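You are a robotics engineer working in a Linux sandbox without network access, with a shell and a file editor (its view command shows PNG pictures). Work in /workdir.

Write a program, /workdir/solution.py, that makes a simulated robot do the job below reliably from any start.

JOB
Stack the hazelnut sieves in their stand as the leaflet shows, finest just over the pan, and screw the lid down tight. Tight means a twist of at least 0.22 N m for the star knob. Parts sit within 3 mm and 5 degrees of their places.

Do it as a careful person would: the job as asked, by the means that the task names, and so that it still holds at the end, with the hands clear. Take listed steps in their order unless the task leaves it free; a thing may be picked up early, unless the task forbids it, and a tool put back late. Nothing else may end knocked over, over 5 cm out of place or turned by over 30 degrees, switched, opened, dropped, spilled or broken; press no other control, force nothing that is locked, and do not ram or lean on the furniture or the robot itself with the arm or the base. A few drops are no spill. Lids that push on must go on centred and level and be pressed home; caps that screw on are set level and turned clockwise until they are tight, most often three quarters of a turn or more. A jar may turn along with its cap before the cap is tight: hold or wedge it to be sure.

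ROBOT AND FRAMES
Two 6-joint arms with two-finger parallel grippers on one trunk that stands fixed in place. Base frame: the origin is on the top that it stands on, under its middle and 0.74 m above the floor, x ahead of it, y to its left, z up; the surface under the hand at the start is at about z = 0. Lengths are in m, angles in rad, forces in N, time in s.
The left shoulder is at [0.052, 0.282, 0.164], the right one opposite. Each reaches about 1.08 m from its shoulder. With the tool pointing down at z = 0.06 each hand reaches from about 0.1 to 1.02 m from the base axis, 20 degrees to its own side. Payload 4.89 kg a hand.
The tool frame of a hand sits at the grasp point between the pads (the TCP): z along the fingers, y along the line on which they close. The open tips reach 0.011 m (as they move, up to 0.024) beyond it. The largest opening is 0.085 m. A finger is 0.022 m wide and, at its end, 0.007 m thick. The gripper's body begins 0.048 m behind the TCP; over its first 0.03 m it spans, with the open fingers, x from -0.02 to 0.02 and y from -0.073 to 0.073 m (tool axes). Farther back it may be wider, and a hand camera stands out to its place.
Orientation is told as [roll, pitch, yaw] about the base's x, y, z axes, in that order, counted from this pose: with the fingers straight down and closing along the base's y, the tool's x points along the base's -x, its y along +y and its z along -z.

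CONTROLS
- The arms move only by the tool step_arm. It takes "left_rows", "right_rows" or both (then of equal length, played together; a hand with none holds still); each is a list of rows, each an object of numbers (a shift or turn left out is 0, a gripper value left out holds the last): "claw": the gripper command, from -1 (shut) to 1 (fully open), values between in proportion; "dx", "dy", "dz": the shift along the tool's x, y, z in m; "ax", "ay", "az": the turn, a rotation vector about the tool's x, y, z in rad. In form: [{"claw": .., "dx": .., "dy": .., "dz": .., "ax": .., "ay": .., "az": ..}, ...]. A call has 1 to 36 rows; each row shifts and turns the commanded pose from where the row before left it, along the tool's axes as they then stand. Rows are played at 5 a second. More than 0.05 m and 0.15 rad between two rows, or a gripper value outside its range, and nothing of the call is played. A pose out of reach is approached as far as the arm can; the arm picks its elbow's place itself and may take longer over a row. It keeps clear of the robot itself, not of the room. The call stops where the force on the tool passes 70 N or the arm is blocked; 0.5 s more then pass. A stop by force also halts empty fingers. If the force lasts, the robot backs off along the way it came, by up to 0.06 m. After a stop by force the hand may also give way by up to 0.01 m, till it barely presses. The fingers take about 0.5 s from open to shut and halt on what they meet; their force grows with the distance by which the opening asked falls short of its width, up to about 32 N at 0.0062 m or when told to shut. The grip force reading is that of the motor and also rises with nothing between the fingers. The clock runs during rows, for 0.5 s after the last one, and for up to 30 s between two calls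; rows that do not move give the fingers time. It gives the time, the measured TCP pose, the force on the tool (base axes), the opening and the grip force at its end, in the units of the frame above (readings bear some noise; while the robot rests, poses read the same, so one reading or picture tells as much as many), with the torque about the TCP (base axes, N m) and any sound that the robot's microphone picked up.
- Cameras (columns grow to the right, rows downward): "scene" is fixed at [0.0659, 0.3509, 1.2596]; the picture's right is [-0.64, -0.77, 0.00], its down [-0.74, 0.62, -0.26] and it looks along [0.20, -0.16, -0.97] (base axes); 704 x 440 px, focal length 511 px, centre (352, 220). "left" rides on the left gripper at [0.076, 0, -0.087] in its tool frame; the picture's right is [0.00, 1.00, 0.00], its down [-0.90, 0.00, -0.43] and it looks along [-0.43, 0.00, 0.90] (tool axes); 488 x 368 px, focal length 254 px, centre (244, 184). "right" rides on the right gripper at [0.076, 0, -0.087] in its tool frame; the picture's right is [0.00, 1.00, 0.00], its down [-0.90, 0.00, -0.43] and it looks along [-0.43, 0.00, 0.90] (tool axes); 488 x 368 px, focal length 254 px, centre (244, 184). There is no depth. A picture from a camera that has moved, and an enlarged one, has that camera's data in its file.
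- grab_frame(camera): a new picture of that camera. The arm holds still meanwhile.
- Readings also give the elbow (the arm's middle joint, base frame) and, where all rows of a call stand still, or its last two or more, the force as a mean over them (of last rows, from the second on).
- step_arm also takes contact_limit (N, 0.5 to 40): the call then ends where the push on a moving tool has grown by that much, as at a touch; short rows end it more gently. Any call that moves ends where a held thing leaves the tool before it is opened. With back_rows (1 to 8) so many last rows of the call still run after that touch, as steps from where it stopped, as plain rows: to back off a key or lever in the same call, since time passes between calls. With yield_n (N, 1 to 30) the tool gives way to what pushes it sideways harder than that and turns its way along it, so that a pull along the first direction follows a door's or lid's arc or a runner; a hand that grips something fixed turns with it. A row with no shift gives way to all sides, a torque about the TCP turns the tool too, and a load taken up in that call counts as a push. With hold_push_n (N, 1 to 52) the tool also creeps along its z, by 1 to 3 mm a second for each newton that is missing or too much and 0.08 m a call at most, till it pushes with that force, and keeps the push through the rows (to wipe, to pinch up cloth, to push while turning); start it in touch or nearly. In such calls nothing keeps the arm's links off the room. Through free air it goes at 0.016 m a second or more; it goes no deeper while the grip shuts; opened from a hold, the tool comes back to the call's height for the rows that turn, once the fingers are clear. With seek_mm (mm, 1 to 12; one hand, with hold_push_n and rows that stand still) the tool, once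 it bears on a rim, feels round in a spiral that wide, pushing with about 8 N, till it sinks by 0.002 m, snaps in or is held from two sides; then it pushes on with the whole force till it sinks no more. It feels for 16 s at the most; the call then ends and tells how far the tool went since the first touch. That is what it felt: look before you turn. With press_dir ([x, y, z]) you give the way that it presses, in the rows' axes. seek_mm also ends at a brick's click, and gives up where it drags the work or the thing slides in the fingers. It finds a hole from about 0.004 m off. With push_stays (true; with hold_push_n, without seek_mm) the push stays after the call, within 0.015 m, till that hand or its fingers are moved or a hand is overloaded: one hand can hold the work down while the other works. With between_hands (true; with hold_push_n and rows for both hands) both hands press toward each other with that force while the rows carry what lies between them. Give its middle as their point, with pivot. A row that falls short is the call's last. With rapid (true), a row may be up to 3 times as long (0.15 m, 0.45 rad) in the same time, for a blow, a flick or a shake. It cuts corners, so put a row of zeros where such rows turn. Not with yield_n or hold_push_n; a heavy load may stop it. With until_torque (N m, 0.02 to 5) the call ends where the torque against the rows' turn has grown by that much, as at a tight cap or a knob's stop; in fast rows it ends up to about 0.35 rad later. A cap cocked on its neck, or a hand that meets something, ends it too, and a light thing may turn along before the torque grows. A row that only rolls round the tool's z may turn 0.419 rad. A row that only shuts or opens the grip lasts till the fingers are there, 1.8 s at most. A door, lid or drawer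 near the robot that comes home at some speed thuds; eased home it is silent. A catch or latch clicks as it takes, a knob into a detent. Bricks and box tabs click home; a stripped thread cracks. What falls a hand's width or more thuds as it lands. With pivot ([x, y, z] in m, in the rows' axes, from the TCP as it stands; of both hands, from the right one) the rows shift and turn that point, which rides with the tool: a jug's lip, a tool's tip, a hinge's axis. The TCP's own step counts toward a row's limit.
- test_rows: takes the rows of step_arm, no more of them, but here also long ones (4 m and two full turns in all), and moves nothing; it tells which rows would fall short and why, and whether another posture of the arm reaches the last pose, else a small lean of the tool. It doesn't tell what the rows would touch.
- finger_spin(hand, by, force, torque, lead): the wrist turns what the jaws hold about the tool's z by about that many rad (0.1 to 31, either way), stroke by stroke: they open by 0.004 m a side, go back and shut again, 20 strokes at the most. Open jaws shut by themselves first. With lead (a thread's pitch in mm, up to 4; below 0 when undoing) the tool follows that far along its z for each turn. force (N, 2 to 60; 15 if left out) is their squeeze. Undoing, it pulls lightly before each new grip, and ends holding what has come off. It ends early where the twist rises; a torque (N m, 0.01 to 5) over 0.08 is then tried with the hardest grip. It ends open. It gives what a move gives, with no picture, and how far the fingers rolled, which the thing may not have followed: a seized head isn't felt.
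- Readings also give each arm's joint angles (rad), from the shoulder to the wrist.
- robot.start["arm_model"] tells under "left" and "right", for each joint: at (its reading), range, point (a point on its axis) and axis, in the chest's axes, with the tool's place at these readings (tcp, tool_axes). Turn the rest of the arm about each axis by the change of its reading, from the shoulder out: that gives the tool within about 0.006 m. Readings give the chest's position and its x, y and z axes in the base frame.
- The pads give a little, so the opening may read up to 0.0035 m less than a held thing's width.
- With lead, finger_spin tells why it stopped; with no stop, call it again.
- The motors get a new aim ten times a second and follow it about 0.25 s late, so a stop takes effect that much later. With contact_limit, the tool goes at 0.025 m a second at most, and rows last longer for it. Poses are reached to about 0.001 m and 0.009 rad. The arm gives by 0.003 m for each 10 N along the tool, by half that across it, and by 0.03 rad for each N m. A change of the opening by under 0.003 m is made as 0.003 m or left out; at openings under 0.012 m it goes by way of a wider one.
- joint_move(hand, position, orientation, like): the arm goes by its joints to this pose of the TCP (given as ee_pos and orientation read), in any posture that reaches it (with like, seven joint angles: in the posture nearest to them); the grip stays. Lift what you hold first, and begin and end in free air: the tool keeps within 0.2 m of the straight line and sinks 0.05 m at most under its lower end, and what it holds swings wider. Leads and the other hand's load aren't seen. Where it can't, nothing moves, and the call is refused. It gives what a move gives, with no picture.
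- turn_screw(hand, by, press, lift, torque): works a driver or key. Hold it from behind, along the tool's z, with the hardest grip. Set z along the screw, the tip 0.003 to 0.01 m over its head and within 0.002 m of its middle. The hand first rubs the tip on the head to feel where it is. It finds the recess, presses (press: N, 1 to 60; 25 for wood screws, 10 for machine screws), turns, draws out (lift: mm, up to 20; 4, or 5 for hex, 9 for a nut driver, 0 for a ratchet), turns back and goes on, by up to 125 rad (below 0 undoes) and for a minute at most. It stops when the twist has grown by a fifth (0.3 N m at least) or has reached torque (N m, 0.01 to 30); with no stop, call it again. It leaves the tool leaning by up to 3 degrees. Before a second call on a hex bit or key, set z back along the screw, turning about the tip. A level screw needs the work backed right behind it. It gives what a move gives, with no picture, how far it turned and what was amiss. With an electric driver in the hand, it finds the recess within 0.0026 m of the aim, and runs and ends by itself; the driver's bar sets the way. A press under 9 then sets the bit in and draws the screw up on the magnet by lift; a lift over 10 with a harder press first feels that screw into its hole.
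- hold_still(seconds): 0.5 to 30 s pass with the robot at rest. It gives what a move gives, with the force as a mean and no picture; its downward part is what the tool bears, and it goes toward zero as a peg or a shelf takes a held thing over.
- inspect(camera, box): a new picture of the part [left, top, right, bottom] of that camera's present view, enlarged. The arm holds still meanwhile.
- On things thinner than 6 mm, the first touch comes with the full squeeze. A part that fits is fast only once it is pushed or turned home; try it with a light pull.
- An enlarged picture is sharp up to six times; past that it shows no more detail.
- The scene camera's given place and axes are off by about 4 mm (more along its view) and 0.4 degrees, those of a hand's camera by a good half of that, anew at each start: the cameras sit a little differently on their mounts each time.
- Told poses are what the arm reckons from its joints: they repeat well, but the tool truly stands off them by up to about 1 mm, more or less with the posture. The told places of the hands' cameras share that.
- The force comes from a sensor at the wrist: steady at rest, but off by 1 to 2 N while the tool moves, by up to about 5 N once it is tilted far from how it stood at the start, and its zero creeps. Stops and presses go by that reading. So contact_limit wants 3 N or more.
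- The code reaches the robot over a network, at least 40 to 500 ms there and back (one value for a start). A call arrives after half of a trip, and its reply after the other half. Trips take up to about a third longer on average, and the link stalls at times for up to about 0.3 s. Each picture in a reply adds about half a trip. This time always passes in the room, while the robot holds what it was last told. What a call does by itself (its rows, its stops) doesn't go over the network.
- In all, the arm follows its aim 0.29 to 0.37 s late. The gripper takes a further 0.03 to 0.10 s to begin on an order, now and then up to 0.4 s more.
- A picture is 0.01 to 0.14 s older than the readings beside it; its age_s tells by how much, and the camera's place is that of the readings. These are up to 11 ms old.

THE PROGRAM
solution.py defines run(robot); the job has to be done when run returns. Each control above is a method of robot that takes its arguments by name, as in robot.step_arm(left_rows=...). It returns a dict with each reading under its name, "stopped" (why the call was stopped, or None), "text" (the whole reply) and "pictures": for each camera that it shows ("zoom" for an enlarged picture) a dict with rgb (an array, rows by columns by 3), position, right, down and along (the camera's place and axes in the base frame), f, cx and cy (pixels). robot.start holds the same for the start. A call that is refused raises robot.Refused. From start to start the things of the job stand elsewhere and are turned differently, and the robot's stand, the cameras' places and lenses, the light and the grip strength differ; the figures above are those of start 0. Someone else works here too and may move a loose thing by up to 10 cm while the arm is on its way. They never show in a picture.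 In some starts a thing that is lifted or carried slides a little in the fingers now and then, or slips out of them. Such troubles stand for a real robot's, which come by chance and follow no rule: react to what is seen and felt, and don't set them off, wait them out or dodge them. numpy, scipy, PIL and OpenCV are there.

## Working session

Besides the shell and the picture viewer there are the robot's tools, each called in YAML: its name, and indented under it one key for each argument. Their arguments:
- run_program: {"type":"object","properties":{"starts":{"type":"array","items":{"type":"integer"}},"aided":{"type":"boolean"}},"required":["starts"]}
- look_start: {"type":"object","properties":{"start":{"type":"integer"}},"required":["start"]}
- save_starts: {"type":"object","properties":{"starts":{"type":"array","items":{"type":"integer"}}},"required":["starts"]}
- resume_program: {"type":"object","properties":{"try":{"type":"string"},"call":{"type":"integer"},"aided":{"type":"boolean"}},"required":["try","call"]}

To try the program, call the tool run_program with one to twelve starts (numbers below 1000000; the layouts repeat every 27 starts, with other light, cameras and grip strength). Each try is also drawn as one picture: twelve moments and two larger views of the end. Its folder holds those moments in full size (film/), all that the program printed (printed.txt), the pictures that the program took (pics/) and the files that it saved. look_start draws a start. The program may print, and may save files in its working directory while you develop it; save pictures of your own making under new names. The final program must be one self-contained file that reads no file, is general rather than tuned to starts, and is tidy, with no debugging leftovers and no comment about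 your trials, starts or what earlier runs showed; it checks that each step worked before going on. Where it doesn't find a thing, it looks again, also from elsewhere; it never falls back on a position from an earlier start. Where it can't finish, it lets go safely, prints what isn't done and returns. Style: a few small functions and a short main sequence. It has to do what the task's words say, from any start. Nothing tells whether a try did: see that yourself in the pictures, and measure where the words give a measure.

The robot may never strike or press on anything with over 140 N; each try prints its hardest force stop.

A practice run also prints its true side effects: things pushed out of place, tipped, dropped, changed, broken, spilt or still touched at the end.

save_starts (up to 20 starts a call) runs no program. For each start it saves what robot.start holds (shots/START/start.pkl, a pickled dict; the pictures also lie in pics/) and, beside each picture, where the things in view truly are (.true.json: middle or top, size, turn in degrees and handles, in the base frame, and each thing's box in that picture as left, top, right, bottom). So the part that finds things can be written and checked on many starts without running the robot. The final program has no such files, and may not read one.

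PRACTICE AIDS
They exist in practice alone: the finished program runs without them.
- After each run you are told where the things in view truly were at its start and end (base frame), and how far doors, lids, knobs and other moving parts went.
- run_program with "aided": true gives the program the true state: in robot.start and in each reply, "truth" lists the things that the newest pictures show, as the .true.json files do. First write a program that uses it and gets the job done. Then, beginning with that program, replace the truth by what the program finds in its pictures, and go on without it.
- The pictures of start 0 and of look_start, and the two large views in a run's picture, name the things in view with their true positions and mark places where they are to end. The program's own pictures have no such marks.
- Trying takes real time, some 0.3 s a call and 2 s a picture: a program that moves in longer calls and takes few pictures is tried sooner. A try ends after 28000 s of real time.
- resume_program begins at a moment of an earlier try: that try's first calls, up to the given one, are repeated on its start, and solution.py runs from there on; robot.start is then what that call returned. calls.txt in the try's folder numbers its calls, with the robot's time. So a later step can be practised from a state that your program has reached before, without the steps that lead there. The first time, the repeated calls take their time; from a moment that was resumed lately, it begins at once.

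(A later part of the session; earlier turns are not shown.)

```bash
cd /workdir; cat src/40_arm.py src/50_cell.py src/60_survey.py
```

```text
# ---------------------------------------------------------------- the arms

TO_TOOL = (-1, 1, -1)    # from the axes of a hand's frame to those that the robot's rows use


def beads(*links):
    """Balls [x, y, z, radius] strung along links given as (starts, ends, radius, count)."""
    strings = []
    for starts, ends, radius, count in links:
        centres = np.linspace(starts, ends, count, axis=1)
        strings.append(np.dstack([centres, np.full(centres.shape[:2], radius)]))
    return np.concatenate(strings, 1)


def gap(these, those):
    """The least distance between two sets of balls, for each pose."""
    spans = np.linalg.norm(these[:, :, None, :3] - those[:, None, :, :3], axis=-1)
    return (spans - these[:, :, None, 3] - those[:, None, :, 3]).min((1, 2))


def rows_along(poses):
    """The rows of step_arm that lead a hand from each pose to the next."""
    rows = []
    for start, end in zip(poses, poses[1:]):
        shift = chain(inverse(start), end)
        values = np.r_[shift[:3] * TO_TOOL, Rotation.from_matrix(axes(shift)).as_rotvec() * TO_TOOL]
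        rows.append(dict(zip(('dx', 'dy', 'dz', 'ax', 'ay', 'az'), values.tolist())))
    return rows


def claw(opening):
    return float(np.clip(2 * opening / 0.085 - 1, -1, 1))


class Arm:
    """One arm: where it is, what it holds, and the calls that move it."""

    def __init__(self, robot, name):
        self.robot, self.name, self.side = robot, name, 1 if name == 'left' else -1
        self.shoulder = np.add(robot.start['chest position'], robot.start['arm_model'][name]['point'][0])
        self.mount = pose()    # how far the camera sits off its told place
        self.stand = None      # the stand's pose as this hand measures it
        self.load = None       # the name of what it holds
        self.gripped = None    # the pose of that in the hand's frame when it was gripped
        self.held = None       # the same as it was last seen
        self.origin = None     # and the hand's pose when it took it
        self.read(robot.start)

    def read(self, reply):
        joints = reply[f'{self.name}_joint angles']
        told = np.r_[reply[f'{self.name}_ee_pos'], reply[f'{self.name}_orientation']]
        self.aim = self.pose = unwound(told, self.side * (joints[6] - joints[0]))
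        self.opening = reply[f'{self.name}_opening']
        return reply

    def call(self, control, **arguments):
        try:
            reply = self.read(control(**arguments))
        except self.robot.Refused as refusal:
            raise Trouble(f'the {self.name} arm refused: {refusal}') from refusal
        if self.load and self.opening < SHAPES[self.load].width / 3:
            self.load = None
            raise Trouble('it has slipped out of the fingers')
        return reply

    def play(self, rows, **options):
        return self.call(self.robot.step_arm, **{f'{self.name}_rows': rows}, **options)

    def reaches(self, *waypoints):
        """Whether the robot could take this hand through the waypoints. Nothing moves."""
        rows = rows_along(between([self.aim, *waypoints], step=1., turn=0.5))
        try:
            reply = self.robot.test_rows(**{f'{self.name}_rows': rows})
        except self.robot.Refused:
            return False
        return f'{self.name} hand would fall short' not in reply

    def move(self, *waypoints, step=0.045, opening=None, **options):
        """Goes through the waypoints. Returns why the move was stopped, or None."""
        poses = between([self.aim, *waypoints], step)
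        rows = rows_along(poses)
        if opening is not None:
            rows[0]['claw'] = claw(opening)
        for first in range(0, len(rows), 36):
            stopped = self.play(rows[first:first + 36], **options)['stopped']
            if stopped:
                return stopped
        miss = self.pose - poses[-1]
        if np.linalg.norm(miss[:3]) > 0.008 or np.linalg.norm(miss[3:]) > 0.04:
            return 'it fell short'
        self.aim = poses[-1] + 0.3 * miss    # the motors keep their aim, not the pose that was reached
        return None

    def go(self, *waypoints, **options):
        stopped = self.move(*waypoints, **options)
        if stopped:
            raise Trouble(f'the {self.name} arm did not arrive: {stopped}')

    def grip(self, opening):
        aim = self.aim
        self.play([{'claw': claw(opening)}])
        self.aim = aim

    def press(self, force, **options):
        """Pushes straight down with that force."""
        down = -axes(self.pose)[2] * TO_TOOL
        self.play([{'dz': 0.}] * 8, hold_push_n=force, press_dir=down.tolist(), **options)

    def look(self):
        shot = self.robot.grab_frame(camera=self.name)['pictures'][self.name]
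        return Picture(shot, self.pose, self.opening, self.mount)

    def heading(self, poses):
        out = poses[:, :3] + 0.242 * axes(poses)[:, :, 2] - self.shoulder
        span = np.hypot(out[:, 0], out[:, 1])
        return np.arctan2(out[:, 1], out[:, 0]) + self.side * np.arcsin(np.minimum(0.134 / span, 1)), span

    def limbs(self, poses, opening, loaded=True):
        """For each pose of the hand: trunk, forearm, wrist and tip as balls, and the reach to spare."""
        heading, span = self.heading(poses)
        up, ahead = axes(poses)[:, :, 2], np.c_[np.cos(heading), np.sin(heading), 0 * heading]
        inward, shoulder = self.side * np.cross(ahead, (0, 0, 1)), self.shoulder + 0 * ahead
        across = self.side * np.cross(up, inward)
        neck = poses[:, :3] + 0.242 * up
        bend = neck - 0.1 * across / np.linalg.norm(across, axis=1, keepdims=True)
        forward, rise = ((bend - shoulder) * ahead).sum(1), bend[:, 2] - self.shoulder[2]
        reach = np.hypot(forward, rise)
        slope = np.arctan2(rise, forward) + np.arccos(np.minimum((0.027 + reach ** 2) / (0.85 * reach), 1))
        elbow = shoulder + 0.425 * (ahead * np.cos(slope)[:, None] + np.outer(np.sin(slope), (0, 0, 1)))
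        trunk = beads((shoulder - (0, 0, 0.16), shoulder + (0, 0, 0.02), 0.064, 6),
                      (shoulder + 0.04 * inward, shoulder + 0.158 * inward, 0.06, 4),
                      (shoulder + 0.138 * inward, elbow + 0.138 * inward, 0.05, 10))
        forearm = beads((elbow + 0.027 * inward, elbow + 0.147 * inward, 0.055, 4),
                        (elbow, bend - 0.127 * inward, 0.04, 10))
        wrist = beads((bend - 0.147 * inward, bend, 0.04, 5), (1.3 * bend - 0.3 * neck, neck, 0.04, 4),
                      (neck + 0.035 * up, poses[:, :3] + 0.085 * up, 0.04, 7))
        tip = [(-0.076, 0, 0.097, 0.028)]
        for side in (1, -1):
            tip += [(0, side * (opening / 2 + 0.002), z, 0.012) for z in (-0.01, 0.005, 0.02)]
            tip += [(0, side * (opening / 4 + 0.03), 0.055, 0.022)]
        if self.load and loaded:
            for x, y, radius in SHAPES[self.load].discs:
                rim = circle(max(radius - 0.015, 0), 0.015, 12 if radius > 0.02 else 1) + (x, y, 0)
                tip += [(*point, 0.02) for point in carry(self.held, rim)]
        tip = np.array(tip)
        tip = np.dstack([carry(poses, tip[:, :3]), np.tile(tip[:, 3], (len(poses), 1))])
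        spare = np.min([0.82 - reach, span - 0.145, 0.2 * (3.0 - abs(poses[:, 5] - heading))], 0)
        return trunk, forearm, wrist, tip, spare


# ---------------------------------------------------------------- the workplace

TRAVEL = 0.30       # height at which a hand carries things over the rods
HOVER = 0.07        # height over a grip from which a hand takes its last look
ROOMY = 0.03        # clearance beyond which more is of no use
NARROW = 0.004      # clearance that is too little
MAST = beads((np.array([[0., 0., 0.]]), np.array([[0., 0., 0.05]]), 0.055, 2),
             (np.array([[-0.1, 0., 0.085]]), np.array([[0.05, 0., 0.085]]), 0.035, 6),
             (np.array([[0.02, 0., 0.1]]), np.array([[-0.2, 0., 0.9]]), 0.03, 24))


def crowding(clearance):
    """What it costs to pass that near to something."""
    return (np.maximum(ROOMY - clearance, 0) / 0.01) ** 2 + 100 * (clearance < NARROW)


class Cell:
    """The robot and what is known of the things around it."""

    def __init__(self, robot):
        self.robot, self.arms = robot, [Arm(robot, 'left'), Arm(robot, 'right')]
        self.stand = None
        self.stack_top = PLATE_TOP
        self.missing = dict(dict.fromkeys(LOOSE, 1), knob=2)    # how many of each are not yet in place
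        self.loose = {name: [] for name in LOOSE}               # where those were last seen
        self.doubted = []                                       # where a close look found nothing
        self.leaflet = np.empty((0, 4))
        self.walls = None                                       # ahead, right and left
        self.choice, self.shunned = pose(), []                  # hand poses: the last, and those that failed

    def other(self, arm):
        return self.arms[arm is self.arms[0]]

    def posts(self, spared=None):
        """All that stands on the bench but the spared thing, as upright cylinders [x, y, radius, top]."""
        posts = list(self.leaflet)
        things = [(name, at) for name in LOOSE for at in self.loose[name] if at is not spared]
        if self.stand is not None:
            rods = carry(self.stand, [(0, y, 0) for y in RODS])
            posts += [(x, y, 0.004, ROD_TOP) for x, y, _ in rods]
            if self.stand is not spared:
                things.append(('stand', self.stand))
                posts.append((*self.stand[:2], 0.061, self.stack_top))
        for name, at in things:
            discs = SHAPES[name].discs
            centres = carry(at, discs * (1, 1, 0))
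            posts += [(x, y, r, z + SHAPES[name].height) for (x, y, z), r in zip(centres, discs[:, 2])]
        return np.array(posts).reshape(-1, 4)

    def clearance(self, arm, poses, opening=0.085, loaded=True, spared=None, other_at=None):
        """For each pose of that hand: how near the arm and its load come to anything."""
        trunk, forearm, wrist, tip, spare = arm.limbs(poses, opening, loaded)
        other = self.other(arm)
        other_at = other.pose if other_at is None else other_at
        others = np.concatenate([*other.limbs(other_at[None], other.opening)[:4], MAST], 1)
        links = np.concatenate([trunk[:, 6:], forearm, wrist], 1)
        balls = np.concatenate([links, tip], 1)
        gaps = [spare, gap(wrist, trunk) - 0.04, gap(tip, trunk) - 0.018, gap(links, others) - 0.04,
                gap(tip, others) - 0.018, (balls[..., 2] - balls[..., 3])[:, :links.shape[1] + 1].min(1)]
        posts = self.posts(spared)
        if len(posts):
            beside = np.linalg.norm(balls[:, :, None, :2] - posts[:, :2], axis=-1) - posts[:, 2]
            over = np.maximum(balls[:, :, None, 2] - posts[:, 3], 0)
            gaps.append((np.hypot(np.maximum(beside, 0), over) - balls[:, :, None, 3]).min((1, 2)))
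        if self.walls is not None:
            x, y, _, radius = balls.transpose(2, 0, 1)
            ahead, right, left = self.walls
            gaps.append((np.min([ahead - x, y - right, left - y], 0) - radius).min(1))
        return np.min(gaps, 0)

    def route(self, arm, goal, opening, *onward):
        """Waypoints to the goal, straight or up, across and down, that keep best clear of
        everything and from which the arm also gets on to the onward poses; or None."""
        def lifted(at, height, out):
            away = (at[:2] - arm.shoulder[:2]) / apart(at, arm.shoulder)
            return np.r_[at[:2] + out * away, max(at[2], height), at[3:]]

        opening, routes, rated = max(arm.opening, opening or 0), [[goal]], []
        if self.clearance(arm, goal[None], opening)[0] < 0:
            return None
        outs = sorted(itertools.product((0, 0.1, 0.2), repeat=2), key=sum)
        for (first, last), height, bow in itertools.product(outs, (TRAVEL, TRAVEL + 0.08), (0, 0.12, -0.12)):
            start, end = lifted(arm.aim, height, first), lifted(goal, height, last)
            routes.append([start, lifted((start + end) / 2, height, bow), end, goal])
        for route in routes:
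            room = self.clearance(arm, between([arm.aim, *route], 0.02), opening)
            if room.min() > ROOMY and arm.reaches(*route, *onward):
                return route
            if room.min() > min(NARROW, room[0] - 0.002):
                rated.append((crowding(room).sum() + 0.1 * len(room), route))
        best = [route for _, route in sorted(rated, key=lambda option: option[0])[:4]]
        return next((route for route in best if arm.reaches(*route, *onward)), None)

    def travel(self, arm, goal, opening=None):
        route = self.route(arm, goal, opening)
        if route is None:
            raise Trouble(f'no clear way for the {arm.name} arm')
        arm.go(*route, opening=opening)

    def parking(self, arm):
        return pose(0.42, self.stand[1] + arm.side * 0.42, 0.42)

    def park(self, arm):
        if np.linalg.norm((arm.pose - self.parking(arm))[:3]) > 0.02:
            self.travel(arm, self.parking(arm))

    def approach(self, arms, options, lead_in, opening, spared=None):
        """Of (cost, pose) options for a hand, picks one that leaves room and is within reach, and
        brings the hand to lead_in(pose). Returns the arm and the pose."""
        rated = []
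        for arm in arms:
            costs, poses = map(np.array, zip(*options))
            swing = wrapped(poses[:, 5] - arm.heading(poses)[0])
            poses[:, 5] = arm.heading(poses)[0] + swing
            room = np.min([self.clearance(arm, these, opening, False, spared, self.parking(self.other(arm)))
                           for these in (poses, lead_in(poses))], 0)
            costs += crowding(room) + 0.2 * abs(swing) + 0.2 * distance(poses, arm.pose)
            costs += 6 * np.maximum(-arm.side * poses[:, 1], 0)
            costs += sum(4 * (distance(poses, failed) < 0.6) for failed in self.shunned)
            rated += [(costs[i], arm, poses[i]) for i in np.argsort(costs)[:12] if room[i] > NARROW]
        for _, arm, self.choice in sorted(rated, key=lambda option: option[0]):
            self.park(self.other(arm))
            route = self.route(arm, lead_in(self.choice), opening, self.choice)
            if route:
                arm.go(*route, opening=None if arm.load else opening)
                return arm, self.choice
        raise Trouble('no hand has room to get there')


# ---------------------------------------------------------------- finding things

# From where each hand looks at its own side and at the middle, as (x, y, outward roll), round by round.
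VIEWS = (((0.5, 0.27, 0.12), (0.4, 0.06, 0)),
         ((0.56, 0.3, 0.4), (0.32, 0.12, 0)),
         ((0.38, 0.28, 0.35), (0.47, 0.06, 0)))


def has_room(cell, name, at):
    """Whether a part could stand there: on the bench, clear of the robot and of what is known."""
    posts = [(*arm.shoulder[:2], 0.075, 1) for arm in cell.arms] + [(0, 0, 0.06, 1), *cell.posts()]
    x, y, radius, _ = np.array(posts).T
    ahead, right, left = cell.walls
    gaps = np.r_[np.hypot(x - at[0], y - at[1]) - radius, ahead - at[0], at[1] - right, left - at[1]]
    return gaps.min() > 0.6 * SHAPES[name].discs[0, 2]


def note_parts(cell, pictures):
    """Notes afresh where the pictures show the parts that are not yet in place, and returns
    whether all of them are beyond doubt."""
    cell.loose, sure = {name: [] for name in LOOSE}, 0
    for name in (name for name in LOOSE if cell.missing[name]):
        found = [sighting for picture in pictures for sighting in sightings(picture, name)]
        rated = []
        for own, at in found:
            votes = sum(like ** 6 for like, near in found if apart(near, at) < 0.02)
            doubts = sum(apart(spot, at) < 0.02 for spot in cell.doubted)
            rated.append((votes * 0.1 ** doubts, own, at))
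        for votes, _, at in sorted(rated, key=lambda option: option[:2], reverse=True):
            if len(cell.loose[name]) < cell.missing[name] and has_room(cell, name, at):
                cell.loose[name].append(at)
                sure += votes > (0.8 if name == 'knob' else 0.05)
    return sure == sum(cell.missing.values())


def note_fixtures(cell, pictures):
    """Notes the stand, the bench's ends (which may be walls) and the leaflet that stands on it."""
    found = [(*sighting, picture) for picture in pictures for sighting in sightings(picture, 'stand')]
    if not found:
        raise Trouble('the stand is not in sight')
    _, at, picture = max(found, key=lambda sighting: sighting[0])
    cell.stand = fit(picture, 'stand', at, pose(0.015, 0.015, yaw=0.25))[0]
    wood = np.max([picture.from_above(0)[0]['bench'] for picture in pictures], 0) > 0.5
    wood = cv2.morphologyEx(wood.astype(np.uint8), cv2.MORPH_OPEN, np.ones((5, 5), np.uint8))
    _, labels, stats, _ = cv2.connectedComponentsWithStats(wood)
    bench = labels == 1 + stats[1:, cv2.CC_STAT_AREA].argmax()
    xs, ys = GRID[bench.sum(1) > 40, 0, 0], GRID[0, bench.sum(0) > 40, 1]
    cell.walls = xs.max() + 0.005, ys.min() - 0.005, ys.max() + 0.005
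    x, y = GRID.transpose(2, 0, 1)
    covered = ~bench & (x > 0.2) & (x < xs.max()) & (y > ys.min()) & (y < ys.max())
    large = cv2.morphologyEx(covered.astype(np.uint8), cv2.MORPH_OPEN, np.ones((31, 61), np.uint8))
    spots = GRID[::8, ::8][large[::8, ::8] > 0]
    cell.leaflet = np.array([(x, y, 0.02, min(0.27, 0.07 + 1.4 * (x - spots[:, 0].min())))
                             for x, y in spots]).reshape(-1, 4)


def survey(cell, outer, inner):
    """Pictures of the bench from above: from each hand one at its own side and one near the middle."""
    def visit(arm, x, y, roll):
        route = cell.route(arm, pose(x, arm.side * y, 0.5, arm.side * roll, 0.44), 0.085)
        if route:
            arm.go(*route, opening=0.085)

    pictures = []
    for spot in (outer, inner):
        for arm in cell.arms:
            visit(arm, *spot)
            pictures.append(arm.look())
            if spot is inner:
                visit(arm, *outer)
            if not cell.missing['lid']:
                pictures[-1].hide(cell.stand, (-0.018, 0.018), (-0.097, 0.097), (LID_SEAT, ROD_TOP + 0.01))
    return pictures


def search(cell):
    """Looks over the bench, and again from elsewhere if need be. Returns whether all that is
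    missing from the stand has been found."""
    pictures = []
    for outer, inner in VIEWS:
        pictures += survey(cell, outer, inner)
        if cell.stand is None:
            note_fixtures(cell, pictures)
        if note_parts(cell, pictures):
            return True
    return False


def measure_stand(cell, arm):
    """Looks at the stand from all sides, which also tells how this hand's camera is mounted."""
    cell.park(cell.other(arm))
    views = [pose(-0.02, 0, TRAVEL), pose(-0.0585, 0, 0.13, yaw=np.pi / 2), pose(-0.0585, 0, 0.13, yaw=-np.pi / 2),
             pose(0.02, 0, TRAVEL, yaw=-arm.side * 2.7)]
    pictures, stands = [], []
    for view in views:
        cell.travel(arm, chain(cell.stand, view), opening=0.03)
        picture = arm.look()
        stand, quality = fit(picture, 'stand', cell.stand, pose(0.012, 0.012, 0.008, yaw=0.05))
        if quality > 0.4:
            pictures.append(picture)
            stands.append(stand)
    if len(pictures) < 3:
        raise Trouble(f'the {arm.name} camera does not show the stand well')
    arm.mount, arm.stand = calibrate(pictures, stands)
    cell.stand = arm.stand
```

```bash
cd /workdir; cat src/70_handling.py src/80_main.py
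```

```text
# ---------------------------------------------------------------- taking and placing

BITE = 0.013    # how far beyond the TCP the shut pads bite
GAP = 0.035     # height over its seat at which a part is lined up
FALLEN = 0.45   # tilt from which on a part has to be stood up again
YAWS = np.arange(24) * TURN / 24
LEANS = np.arange(-5, 6) * 0.2
NUDGES = ((0, 0), (0, 0), (0.0015, 0), (-0.0015, 0), (0, 0.0015), (0, -0.0015))


def examine(arm, name, guess, play, pivot=None):
    """The pose of the part as a new picture shows it; it has to be near the guess."""
    picture = arm.look()
    for wider in (1, 2):
        found, share = fit(picture, name, guess, wider * play, pivot)
        if share > 0.4:
            return found
    raise Trouble('it is not where it was')


def fallen_knob(at, tip, yaw=0., twist=0.):
    turned = chain(pose(roll=tip, yaw=yaw), pose(yaw=twist))
    return KNOB.resting(turned + pose(*at[:2]) - KNOB.middle(turned))


def stances(shape, at):
    """Ways in which a part may lie near that pose, as (pose, play, handicap), the likeliest first."""
    spin = 3.4 / shape.symmetry if shape.symmetry else 0
    yield at, pose(0.03, 0.03, yaw=spin), 0
    yield at, pose(0.06, 0.06, yaw=spin), 0
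    if shape is KNOB:
        yield fallen_knob(at, np.pi), pose(0.03, 0.03, yaw=spin), 0
        for angles in itertools.product((0.77, np.pi / 2), YAWS[::2], (0, TURN / 12)):
            yield fallen_knob(at, *angles), pose(0.012, 0.012, 0.002, 0.15, 0.15, 0.3), 0.1
    else:
        yield raised(at, 0.01), pose(0.025, 0.025, 0.012, 0.35, 0.35, spin / 4), 0.15


def identify(cell, arm, name, at):
    """How the part lies, which may be askew after a fall, as a new picture shows it."""
    picture, best, best_share = arm.look(), None, 0.4
    for guess, play, handicap in stances(SHAPES[name], at):
        found, share = fit(picture, name, guess, play)
        if share - handicap > best_share:
            best, best_share = found, share - handicap
        if best_share > 0.78:
            break
    if best is None:
        cell.doubted.append(at)
        raise Trouble('it is not where it was')
    return best


def check_hold(arm):
    """Measures how the part sits in the fingers, since it may have slid, and returns its pose."""
    shape = SHAPES[arm.load]
    play = pose(0.005, 0.003, 0.01, 0.1 * (shape is not KNOB), 0.2, 0.05 * shape.symmetry)
    found = examine(arm, arm.load, chain(arm.pose, arm.gripped), play, backed(arm.pose, -BITE))
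    arm.held = chain(inverse(arm.pose), found)
    return found


def grips(shape, at):
    """Ways to take a part, as (cost, pose of the hand): best along its axis and square to it."""
    radius, height = shape.grip
    x, y, z = backed(at, height)[:3]
    up = axes(at)[:, 2]
    sloping = np.hypot(up[0], up[1]) > 0.1
    for yaw, lean, side in itertools.product(YAWS, LEANS, {radius, -radius}):
        hand = pose(x, y, max(z, height) + 0.004 * abs(np.sin(lean)), pitch=lean,
                    yaw=yaw + (np.arctan2(up[1], up[0]) if sloping else at[5]))
        _, across, along = np.clip(up @ axes(hand), -1, 1)
        cost = 6 * np.arccos(along) + 15 * abs(across) + 2 * abs(np.sin(yaw * shape.symmetry / 2))
        yield cost, chain(hand, pose(0, side, BITE))


def hover(cell, shape, at):
    """Brings the hand that suits best over the part. Returns its arm and the pose to grip from."""
    return cell.approach(cell.arms, list(grips(shape, at)), lambda hand: backed(hand, HOVER),
                         shape.opening, spared=at)


def take(cell, name):
    """Picks up a part, looking again on the way in case it has been moved. Returns the arm."""
    if not cell.loose[name]:
        raise Trouble('it is not in sight')
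    shape, at = SHAPES[name], cell.loose[name][0]
    arm, hand = hover(cell, shape, at)
    at[:] = identify(cell, arm, name, at)
    arm, hand = hover(cell, shape, at)
    arm.go(hand, step=0.005, contact_limit=8)
    if apart(at, examine(arm, name, at, pose(0.008, 0.008))) > 0.005:
        raise Trouble('it has moved')
    arm.grip(0)
    if arm.opening < shape.width / 2 or arm.opening > shape.width + 0.007:
        raise Trouble('the fingers missed it')
    arm.load, arm.origin = name, hand
    arm.held = arm.gripped = chain(inverse(hand), cell.loose[name].pop(0))
    arm.go(backed(hand, HOVER))
    return arm


def retreat(arm):
    """Draws the hand back the way it came: along itself from the bench, upward from the stand."""
    arm.go(backed(arm.aim, HOVER) if arm.pose[2] < 0.05 else raised(arm.aim, HOVER))


def let_go(arm):
    opening, arm.load = SHAPES[arm.load].opening, None
    arm.grip(opening)
    retreat(arm)


def set_down(arm, hand):
    """Lowers the held part till it touches, with the hand about at that pose, and lets go."""
    arm.move(raised(hand, 0.008), raised(hand, -0.01), step=0.003, contact_limit=4)
    let_go(arm)


def stand_up(cell, arm):
    """Sets the held knob down on a free spot, as near to upright as the hand can turn it."""
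    options = []
    for x, aside, lean, yaw in itertools.product((0.36, 0.46), (0.25, 0.35), LEANS, YAWS[::2]):
        knob = chain(pose(x, cell.stand[1] + arm.side * aside, pitch=lean, yaw=yaw), arm.held)
        options.append((8 * tilt(knob), chain(KNOB.resting(knob), inverse(arm.held))))
    _, hand = cell.approach([arm], options, lambda hand: backed(hand, HOVER), KNOB.opening)
    set_down(arm, hand)
    cell.loose['knob'].insert(0, pose(*KNOB.middle(chain(hand, arm.held))[:2]))


def fetch(cell, name):
    """Takes a part the right way up. Returns the arm that holds it."""
    for _ in range(6):
        arm = take(cell, name)
        if name != 'knob' or tilt(chain(arm.origin, arm.held)) < FALLEN:
            check_hold(arm)
            return arm
        stand_up(cell, arm)
    raise Trouble('it does not stay upright')


def seated(shape, at, seat):
    return apart(at, seat) < 0.004 and at[2] + shape.discs[0, 2] * tilt(at) < seat[2] + 0.004


def put(cell, arm, seat):
    """Lowers the held part by touch, and lets go only once it is down on the seat."""
    def over(height, nudge):
        return chain(seat + pose(*nudge, height), inverse(arm.held))

    shape, lift = SHAPES[arm.load], ROD_TOP + 0.04 - seat[2]
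    yaws = YAWS[::12] if shape is LID else YAWS
    options = [(0., chain(seat + pose(yaw=yaw), inverse(arm.held))) for yaw in yaws]
    _, hand = cell.approach([arm], options, lambda hand: raised(hand, lift), shape.opening, cell.stand)
    seat = chain(hand, arm.held)
    if lift > 0.1:
        check_hold(arm)
    for nudge in NUDGES:
        arm.go(over(GAP, nudge))
        check_hold(arm)
        arm.go(over(GAP, nudge))
        arm.move(over(-0.006, nudge), step=0.003, contact_limit=4)
        arm.press(6)
        if seated(shape, check_hold(arm), seat):
            return let_go(arm)
    raise Trouble('it does not go down on its seat')


def recover(cell):
    """After a step has failed: the hands draw back, and put back what they still hold."""
    cell.shunned.append(cell.choice)
    for arm in cell.arms:
        if not arm.load:
            arm.grip(max(arm.opening, 0.02) + 0.01)
        if arm.pose[2] < 0.05:
            arm.move(backed(arm.pose, HOVER), step=0.005, contact_limit=20)
        elif apart(arm.pose, cell.stand) < 0.1 and arm.pose[2] < TRAVEL:
            arm.move(raised(arm.pose, TRAVEL - arm.pose[2]), step=0.005, contact_limit=20)
        if arm.load:
            cell.travel(arm, backed(arm.origin, HOVER))
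            set_down(arm, arm.origin)


def in_place(cell, arm, name, place):
    """Whether that hand, which is over the stand, sees the part on its seat. A part that lies
    there askew is noted as loose."""
    picture, shape, seat = arm.look(), SHAPES[name], chain(arm.stand, place)
    for wider in (1, 2.5):
        play = wider * pose(0.005, 0.005, 0.008, 0.08, 0.08, 0.1 * shape.symmetry)
        found, share = fit(picture, name, seat, play)
        if share > 0.64:
            if not seated(shape, found, seat):
                cell.loose[name].insert(0, found)
            return seated(shape, found, seat)
    return False


def bring(cell, name, place):
    arm = fetch(cell, name)
    put(cell, arm, chain(arm.stand, place))
    if not in_place(cell, arm, name, place):
        raise Trouble('it has not stayed on its seat')


def bring_again(cell, name, place):
    """Takes stock after a failed try. What is not on the bench may be in the stand after all."""
    recover(cell)
    if not search(cell):
        arm, _ = hover(cell, SHAPES[name], chain(cell.stand, place))
        if in_place(cell, arm, name, place):
            return
    bring(cell, name, place)


def install(cell, name, place):
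    """Brings a part to its place in the stand, and starts afresh if it is moved or lost."""
    cell.stack_top = place[2]
    for attempt in [bring] + 7 * [bring_again]:
        try:
            attempt(cell, name, place)
        except Trouble as trouble:
            print(f'Trouble with the {name}: {trouble}.')
        else:
            cell.missing[name] -= 1
            return
    raise Trouble(f'the {name} is not in its place')


# ---------------------------------------------------------------- screwing down

def spin(arm, rod, turned, angle):
    """Turns the knob on that rod on by the angle at most. Returns how far, and whether it is tight."""
    foot = max(THREAD_START - THREAD_PITCH * turned / TURN, KNOB_SEAT + 0.001)
    hand = chain(arm.stand, pose(0, rod, foot + KNOB.grip[1] + BITE))
    hand[5] = arm.heading(hand[None])[0][0]
    arm.go(raised(hand, 0.045), hand, opening=KNOB.opening)
    reply = arm.call(arm.robot.finger_spin, hand=arm.name, by=angle, force=15, torque=TIGHT,
                     lead=1000 * THREAD_PITCH)
    arm.grip(KNOB.opening)
    arm.go(raised(arm.aim, 0.045))
    return reply['fingers rolled'], 'twist' in (reply['stopped'] or '')


def screw_down(cell):
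    """Runs the knobs down in turn, so that the lid stays level, till neither goes any further."""
    arm = min(cell.arms, key=lambda arm: apart(arm.pose, cell.stand))
    cell.park(cell.other(arm))
    cell.travel(arm, raised(arm.stand, TRAVEL), opening=KNOB.opening)
    turned = dict.fromkeys(RODS, 0.)
    for _ in range(16):
        done = True
        for rod in RODS:
            rolled, tight = spin(arm, rod, turned[rod], float(np.clip(30 - turned[rod], 3, 15)))
            turned[rod] += rolled
            done = done and tight and rolled < 0.6
        if done:
            return
    raise Trouble('the knobs do not get tight')


def check_knobs(cell):
    for rod in RODS:
        place = pose(0, rod, KNOB_SEAT)
        arm, _ = hover(cell, KNOB, chain(cell.stand, raised(place, 0.01)))
        if not in_place(cell, arm, 'knob', place):
            raise Trouble('a knob is tight but does not seem to be down on the lid')


# ---------------------------------------------------------------- the job

def withdraw(cell):
    """Puts down whatever is still held and takes the hands away."""
    try:
        if any(cell.missing.values()):
            recover(cell)
        for arm in cell.arms:
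            cell.park(arm)
    except Trouble as trouble:
        print(f'The hands may not be clear: {trouble}.')


def run(robot):
    cell = Cell(robot)
    try:
        search(cell)
        for arm in cell.arms:
            measure_stand(cell, arm)
        for level, name in enumerate(RINGS + ('lid',)):
            install(cell, name, pose(z=PLATE_TOP + level * NESTING))
        for rod in RODS:
            install(cell, 'knob', pose(0, rod, THREAD_START))
        screw_down(cell)
        check_knobs(cell)
        print('The sieves are stacked and the lid is tight.')
    except Trouble as trouble:
        left_out = ', '.join(name for name, count in cell.missing.items() if count) or 'nothing'
        print(f'Not done: {trouble}. Not in the stand: {left_out}. The lid is not known to be tight.')
    if cell.stand is not None:
        withdraw(cell)
```

```bash
cd /workdir; ls runs/029_start90 runs/029_start90/film; head -90 runs/029_start90/log.txt | cut -c1-220
```

```text
runs/029_start90:
calls.txt
film
film.png
fits.pkl
log.txt
pics
printed.txt
solution.py

runs/029_start90/film:
00_0s.png
01_36s.png
02_71s.png
03_123s.png
04_179s.png
05_261s.png
06_358s.png
07_495s.png
08_685s.png
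09_805s.png
10_941s.png
11_1090s.png
  17.1 parts True {'red': [[0.568, -0.018, 0.0]], 'yellow': [[0.276, 0.334, 0.0]], 'green': [[0.18, -0.17, 0.0]], 'blue': [[0.2, 0.134, 0.0]], 'lid': [[0.46, 0.25, 0.262]], 'pan': [[0.476, -0.266, 0.0]], 'knob': [[0.224,
  47.6 calib left [ 0.0006 -0.001  -0.0005 -0.     -0.0025 -0.0023] [ 0.3788  0.0211 -0.0011]
  83.8 calib right [-0.0007  0.001   0.0071  0.0001  0.0021 -0.0047] [ 0.3783  0.0194 -0.0041]
  92.2 approach right [ 0.4609 -0.2095  0.036   0.      0.      0.2618]
  92.2   fit#14 identify<identify pan q 0.75 [ 0.4776 -0.2647  0.      0.      0.      0.    ] d [1.6 1.3 0.  0.  0.  0. ] op 0.0305
  92.2   fit#14 identify<identify pan q 0.75 [ 0.4776 -0.2647  0.      0.      0.      0.    ] d [1.6 1.3 0.  0.  0.  0. ] op 0.0305
  92.2   fit#14 identify<identify pan q 0.78 [ 0.4779 -0.2651 -0.0018  0.001  -0.0005  0.    ] d [  1.9   0.9 -11.8   1.   -0.5   0. ] op 0.0305
  92.2 identified pan [ 0.4776 -0.2647  0.      0.      0.      0.    ] tilt 0.00 0.5 s
  96.3 approach right [ 0.4624 -0.2082  0.036   0.      0.      0.2618]
 100.1     right {'contact_limit': 8} -> [ 0.4631 -0.2086  0.036   0.     -0.005   0.258 ] op 0.0305 F [-0.2  0.1 -0.7]   
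 100.1   fit#15 take<fetch pan q 0.65 [ 0.4776 -0.2648  0.      0.      0.      0.    ] d [ 0.  -0.1  0.   0.   0.   0. ] op 0.0305
 103.4   fit#16 check_hold<fetch pan q 0.77 [ 0.4771 -0.2649  0.0678  0.0087  0.0055 -0.0028] d [-0.5  0.  -2.3  5.6  1.6  0. ] op 0.0029
 108.4 approach right [ 0.3219  0.0353  0.068  -0.0058 -0.0001  1.3049]
 108.4   fit#17 check_hold<put pan q 0.74 [ 0.3779  0.0205  0.263  -0.0014  0.0025  1.0492] d [-0.1 -0.  -2.7  6.6 -0.5  0. ] op 0.0029
 111.2   fit#18 check_hold<put pan q 0.77 [ 0.3785  0.0196  0.0646 -0.004   0.0035  1.0472] d [-0.1 -0.  -2.8  4.   0.5 -0. ] op 0.0029
 116.5     right {'contact_limit': 4} -> [ 0.3217  0.0348  0.0743  0.     -0.002   1.3   ] op 0.0029 F [-0.1  0.1 -1.8] stopped in row 12 (right hand): the force on the tool change  
 119.0     right {'hold_push_n': 6, 'press_dir': [0.0, 0.0, 1.0]} -> [ 0.3234  0.0354  0.0684 -0.007   0.003   1.313 ] op 0.0029 F [ 2.9  1.1 -1.1]   
 119.0   fit#19 check_hold<put pan q 0.76 [ 0.3798  0.0203  0.03   -0.0122  0.0264  1.0509] d [-0.4 -0.1 -2.8 -4.7 25.3 -0.3] op 0.0029
 122.5   fit#20 in_place<bring pan q 0.34 [ 0.3745  0.019   0.03   -0.     -0.0002 -0.0041] d [-3.8 -0.5  0.  -0.  -0.2 -0. ] op 0.0300
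 122.5   fit#20 in_place<bring pan q 0.79 [ 0.3792  0.0338  0.0344  0.128   0.0005 -0.0041] d [  0.9  14.4   4.4 128.    0.5   0. ] op 0.0300
 122.5 PRINT Trouble with the pan: it has not stayed on its seat.
 133.9     right {'contact_limit': 20} -> [ 0.3223  0.0352  0.2994 -0.002   0.002   1.304 ] op 0.0401 F [-0.1  0.2 -0.7]   
 152.2 parts False {'red': [[0.568, -0.018, 0.0]], 'yellow': [[0.276, 0.338, 0.0]], 'green': [[0.18, -0.166, 0.0]], 'blue': [[0.2, 0.134, 0.0]], 'lid': [[0.464, 0.25, 0.262]], 'knob': [[0.228, -0.382, 0.0], [0.332, -0.25
 172.6 parts False {'red': [[0.568, -0.018, 0.0]], 'yellow': [[0.272, 0.338, 0.0]], 'green': [[0.18, -0.166, 0.0]], 'blue': [[0.2, 0.134, 0.0]], 'lid': [[0.464, 0.25, 0.262]], 'knob': [[0.228, -0.382, 0.0], [0.332, -0.25
 199.5 parts False {'red': [[0.568, -0.018, 0.0]], 'yellow': [[0.272, 0.338, 0.0]], 'green': [[0.18, -0.166, 0.0]], 'blue': [[0.2, 0.134, 0.0]], 'lid': [[0.464, 0.25, 0.262]], 'knob': [[0.228, -0.382, 0.0], [0.332, -0.25
 216.7 approach left [ 0.3218  0.0045  0.066   0.      0.     -1.3131]
 216.7   fit#33 in_place<bring_again pan q 0.39 [ 0.3797  0.0261  0.03   -0.0001  0.0002 -0.0011] d [ 1.   5.  -0.  -0.1  0.2 -0. ] op 0.0300
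 216.7   fit#33 in_place<bring_again pan q 0.84 [ 0.379   0.0345  0.0364  0.1231  0.005  -0.0011] d [  0.2  13.4   6.4 123.1   5.    0. ] op 0.0300
 221.5 approach left [ 0.3208  0.0268  0.0728  0.      0.2    -1.5316]
 221.5   fit#34 identify<identify pan q 0.79 [ 0.379   0.0344  0.0364  0.1231  0.005  -0.0011] d [-0.1 -0.2  0.   0.   0.   0. ] op 0.0300
 221.5 identified pan [ 0.379   0.0344  0.0364  0.1231  0.005  -0.0011] tilt 0.12 0.2 s
 225.3 approach left [ 0.3207  0.0267  0.0728  0.      0.2    -1.5316]
 229.2     left {'contact_limit': 8} -> [ 0.3206  0.0271  0.0726 -0.002   0.199  -1.536 ] op 0.0300 F [ 0.9 -0.2  0. ]   
 229.2   fit#35 take<fetch pan q 0.87 [ 0.3793  0.0342  0.0364  0.1231  0.005  -0.0011] d [ 0.3 -0.1  0.   0.   0.   0. ] op 0.0300
 232.7   fit#36 check_hold<fetch pan q 0.84 [ 0.3796  0.0215  0.1053  0.1301 -0.0017  0.0021] d [ 0.1  0.5  0.2  5.9 -6.8 -1.4] op 0.0029
 237.0 approach left [ 0.3234  0.0025  0.067  -0.0072  0.0711 -1.2695]
 237.0   fit#37 check_hold<put pan q 0.83 [ 0.3782  0.0215  0.2638 -0.0004  0.0013  0.2613] d [-0.2  0.9 -0.2  4.4 -1.5 -0.1] op 0.0029
 239.9   fit#38 check_hold<put pan q 0.83 [ 0.3791  0.0203  0.0648 -0.004  -0.0021  0.2601] d [-0.1  0.7  0.2  0.8 -3.9 -0.3] op 0.0029
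 245.4     left {'contact_limit': 4} -> [ 0.3239  0.002   0.0716  0.      0.08   -1.271 ] op 0.0029 F [ 1.8 -0.7 -1.4] stopped in row 13 (left hand): the force on the tool changed  
 248.0     left {'hold_push_n': 6, 'press_dir': [-0.08, -0.0, 1.0]} -> [ 0.3245  0.0021  0.0677  0.004   0.08   -1.27  ] op 0.0029 F [3.7 0.2 0.7]   
 248.0   fit#39 check_hold<put pan q 0.77 [ 0.3801  0.0209  0.0314  0.0047 -0.0063  0.2597] d [-0.1  0.5  0.2  1.3 -2.4 -0.2] op 0.0029
 252.0   fit#40 in_place<bring pan q 0.77 [ 0.3788  0.021   0.0295  0.0001  0.     -0.0011] d [ 0.  -0.1 -0.5  0.1  0.   0. ] op 0.0300
 258.8 approach left [ 0.5973  0.0327  0.036   0.      0.     -0.5236]
 258.8   fit#41 identify<identify red q 0.94 [ 0.5733 -0.0165  0.      0.      0.      0.    ] d [5.3 1.5 0.  0.  0.  0. ] op 0.0300
 258.8 identified red [ 0.5733 -0.0165  0.      0.      0.      0.    ] tilt 0.00 0.2 s
 262.3 approach left [ 0.6026  0.0341  0.036   0.      0.     -0.5236]
 266.1     left {'contact_limit': 8} -> [ 0.6017  0.0343  0.0344 -0.003   0.     -0.524 ] op 0.0300 F [0.2 0.  0.9]   
 266.1   fit#42 take<fetch red q 0.81 [ 0.5735 -0.0169  0.      0.      0.      0.    ] d [ 0.2 -0.3  0.   0.   0.   0. ] op 0.0300
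 269.3   fit#43 check_hold<fetch red q 0.89 [ 0.5725 -0.0161  0.0698 -0.0026 -0.0012  0.0006] d [-0.4  0.2  0.6 -2.7 -3.4  0. ] op 0.0048
 274.8 approach left [ 0.4351  0.0054  0.0975  0.0007  0.0043 -1.8337]
 274.8   fit#44 check_hold<put red q 0.85 [ 0.3783  0.0211  0.2645 -0.0036 -0.0016 -1.3074] d [-0.5  0.3  0.4  2.2 -1.5  0. ] op 0.0048
 277.4   fit#45 check_hold<put red q 0.83 [ 0.3788  0.0208  0.097  -0.0048 -0.0006 -1.3074] d [-0.7  0.2  0.9  1.  -0.5  0. ] op 0.0048
 283.2     left {'contact_limit': 4} -> [ 0.4365  0.0051  0.0963 -0.005  -0.003  -1.831 ] op 0.0048 F [0.4 0.2 0.3] stopped in row 14 (left hand): the force on the tool changed  
 285.7     left {'hold_push_n': 6, 'press_dir': [0.0, 0.0, 1.0]} -> [ 0.4367  0.0058  0.0966 -0.005  -0.002  -1.831 ] op 0.0048 F [-0.5  0.   4. ]   
 285.7   fit#46 check_hold<put red q 0.82 [ 0.3792  0.0208  0.0617 -0.0034  0.0004 -1.3074] d [-0.8 -0.1  0.8  2.  -0.4  0. ] op 0.0048
 289.8   fit#47 in_place<bring red q 0.89 [ 0.3793  0.021   0.0611  0.0001 -0.0043 -0.0011] d [ 0.6 -0.1 -0.9  0.1 -4.3 -0. ] op 0.0300
 297.9 approach left [0.2746 0.2795 0.0365 0.     0.2    0.    ]
 297.9   fit#48 identify<identify yellow q 0.94 [0.2711 0.3504 0.     0.     0.     0.    ] d [-0.9 12.4  0.   0.   0.   0. ] op 0.0300
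 297.9 identified yellow [0.2711 0.3504 0.     0.     0.     0.    ] tilt 0.00 0.2 s
 301.5 approach left [ 0.2737  0.2919  0.0365  0.      0.2    -0.    ]
 305.3     left {'contact_limit': 8} -> [ 0.2746  0.2919  0.0352  0.002   0.201  -0.002 ] op 0.0300 F [-0.2  0.   1.1]   
 305.3   fit#49 take<fetch yellow q 0.76 [0.2711 0.3502 0.     0.     0.     0.    ] d [-0.  -0.2  0.   0.   0.   0. ] op 0.0300
 308.7   fit#50 check_hold<fetch yellow q 0.87 [ 0.284   0.3501  0.0688  0.012   0.0019 -0.0044] d [-0.8 -0.1  0.9 12.   0.9 -2.4] op 0.0053
 314.6 approach left [ 0.3208  0.0177  0.1303 -0.0122  0.1991 -1.5719]
 314.6   fit#51 check_hold<put yellow q 0.82 [ 0.3777  0.0214  0.2628  0.0037 -0.0029 -1.5677] d [-0.2  0.7  0.6 12.6 -4.9 -2.5] op 0.0053
 317.1   fit#52 check_hold<put yellow q 0.81 [ 0.3784  0.022   0.1288  0.0056  0.0011 -1.5671] d [-0.5  0.7  0.9 14.4 -0.9 -2.9] op 0.0053
 322.9     left {'contact_limit': 4} -> [ 0.3213  0.017   0.1292 -0.01    0.201  -1.574 ] op 0.0053 F [ 0.5 -0.1  0.9] stopped in row 14 (left hand): the force on the tool changed  
 325.4     left {'hold_push_n': 6, 'press_dir': [-0.2, 0.01, 0.98]} -> [ 0.3213  0.017   0.1292 -0.01    0.201  -1.574 ] op 0.0053 F [-0.4  0.9  3.9]   
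 325.4   fit#53 check_hold<put yellow q 0.87 [ 0.3786  0.0203  0.0933  0.0037  0.0013 -1.5748] d [-0.9  0.7  1.2 13.5  0.2 -2.7] op 0.0053
 329.8   fit#54 in_place<bring yellow q 0.92 [ 0.3783  0.0204  0.0934  0.0001 -0.     -0.0011] d [-0.5 -0.7 -0.6  0.1 -0.   0. ] op 0.0300
 340.4 approach right [ 0.1386 -0.1246  0.036   0.      0.      0.7854]
 340.4   fit#55 identify<identify green q 0.85 [ 0.1801 -0.1697  0.      0.      0.      0.    ] d [ 0.1 -3.7  0.   0.   0.   0. ] op 0.0300
 340.4 identified green [ 0.1801 -0.1697  0.      0.      0.      0.    ] tilt 0.00 0.2 s
 343.9 approach right [ 0.1388 -0.1283  0.036   0.      0.      0.7854]
 347.7     right {'contact_limit': 8} -> [ 0.1393 -0.1281  0.036   0.002  -0.002   0.781 ] op 0.0300 F [-0.3 -0.1 -0.6]   
 347.7   fit#56 take<fetch green q 0.64 [ 0.1803 -0.1695  0.      0.      0.      0.    ] d [0.2 0.2 0.  0.  0.  0. ] op 0.0300
 351.0   fit#57 check_hold<fetch green q 0.74 [ 0.1798 -0.1695  0.0675  0.0069  0.0037 -0.0034] d [-0.4  0.5 -1.8  3.4  0.2  0. ] op 0.0029
 356.0 approach right [ 0.3204  0.0197  0.1636 -0.0025  0.0023  1.5666]
 356.0   fit#58 check_hold<put green q 0.80 [0.3793 0.0198 0.2623 0.0061 0.003  0.7826] d [-0.6  0.4 -2.1  7.5 -1.2  0. ] op 0.0029
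 358.4   fit#59 check_hold<put green q 0.80 [ 0.3786  0.0191  0.1602 -0.001   0.0021  0.7816] d [-0.7  0.5 -1.9  6.1 -0.7  0. ] op 0.0029
 364.3     right {'contact_limit': 4} -> [ 0.3207  0.0196  0.1617 -0.005   0.005   1.567 ] op 0.0029 F [-0.2 -0.2 -0.9] stopped in row 14 (right hand): the force on the tool change  
 366.8     right {'hold_push_n': 6, 'press_dir': [-0.0, 0.0, 1.0]} -> [ 0.3215  0.0196  0.1626 -0.024   0.      1.567 ] op 0.0029 F [0.1 0.8 4.1]   
 366.8   fit#60 check_hold<put green q 0.83 [ 0.3814  0.0208  0.1295 -0.0269 -0.0433  0.7822] d [  0.5   1.5   1.5 -10.  -26.3   0.4] op 0.0029
 368.8   fit#61 check_hold<put green q 0.78 [0.3763 0.0185 0.1545 0.0312 0.0386 0.7837] d [-0.1  1.4 -0.2  7.9 -4.5 -0.1] op 0.0029
 373.8     right {'contact_limit': 4} -> [0.3205 0.0178 0.173  0.005  0.012  1.566 ] op 0.0029 F [-0.3  0.2 -0.1] stopped in row 10 (right hand): the force on the tool change  
 376.3     right {'hold_push_n': 6, 'press_dir': [-0.01, -0.0, 1.0]} -> [0.3198 0.0176 0.1724 0.002  0.009  1.566 ] op 0.0029 F [-1.6 -1.5  4. ]   
 376.3   fit#62 check_hold<put green q 0.77 [ 0.3785  0.0178  0.1371 -0.0149 -0.0026  0.7807] d [  0.2   0.8   0.8  -9.9 -10.4   0.1] op 0.0029
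 378.3   fit#63 check_hold<put green q 0.77 [0.379  0.0196 0.1564 0.0155 0.0193 0.7787] d [-0.   0.9 -0.4  2.8 -0.5 -0. ] op 0.0029
 383.0     right {'contact_limit': 4} -> [0.3214 0.0194 0.1764 0.     0.01   1.563 ] op 0.0029 F [-0.9  0.  -0.5] stopped in row 9 (right hand): the force on the tool changed  
 385.5     right {'hold_push_n': 6, 'press_dir': [-0.01, -0.0, 1.0]} -> [ 0.3211  0.0191  0.175  -0.007   0.011   1.56  ] op 0.0029 F [-2.2 -0.5  4. ]   
```

```bash
cd /workdir; grep -n "PRINT\|LOST" runs/029_start67/log.txt | cut -c1-220; cat dev/sf.py; cat dev/ed.py
```

```text
75: 257.6 PRINT Trouble with the blue: it has not stayed on its seat.
83: 331.7 PRINT Trouble with the blue: no hand has room to get there.
91: 406.0 PRINT Trouble with the blue: no hand has room to get there.
111: 467.6 PRINT Trouble with the blue: it has not stayed on its seat.
119: 542.7 PRINT Trouble with the blue: no hand has room to get there.
127: 617.6 PRINT Trouble with the blue: no hand has room to get there.
135: 691.8 PRINT Trouble with the blue: no hand has room to get there.
143: 766.5 PRINT Trouble with the blue: no hand has room to get there.
# show fits: python3 dev/sf.py RUN n1 n2 ...   (picture numbers of the log)
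exec(open('dev/lib.py').read())
import pickle
def fitsof(d): return pickle.load(open(d+'/fits.pkl','rb'))
def picof(d,F):
    c=load(handpics(d)[F['n']]); P=Picture(c,F['hand'],F['opening'],F['mount']); P.rgb=c['rgb']; return P
if __name__=='__main__' and sys.argv[0].endswith('sf.py'):
    d=glob.glob('runs/'+sys.argv[1]+'*')[0]; FS={F['n']:F for F in fitsof(d)}; ims=[]
    for a in sys.argv[2:]:
        n=int(a.strip('cr'))
        if n not in FS: ims.append(load(handpics(d)[n])['rgb']); continue
        F=FS[n]; P=picof(d,F); P.rgb=(255*(P.rgb/255.)**.7).astype(np.uint8)
        im=np.ascontiguousarray(draw(P,F['name'],F['found'],z=4 if 'c' in a else 2,crop='c' in a,edges=np.zeros((2,3)) if a[-1]=='r' and 'c' not in a else None)); cv2.putText(im,f"{n} q{F['q']:.2f}",(4,24),0,.8,(255,255,0),2); ims.append(im)
    k=len(ims); cols=min(k,4 if k!=6 else 3); mont(ims,'dev/o.png',cols,min(640,1800//cols),min(480,1400//cols))
def sub(p,*pairs):
    s=open(p).read()
    for a,b in pairs:
        assert s.count(a)==1,(p,a,s.count(a))
        s=s.replace(a,b)
    open(p,'w').write(s)
def cut(p,a,b,new):
    s=open(p).read(); i=s.index(a); j=s.index(b,i) if b else len(s)
    open(p,'w').write(s[:i]+new+s[j:])
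```

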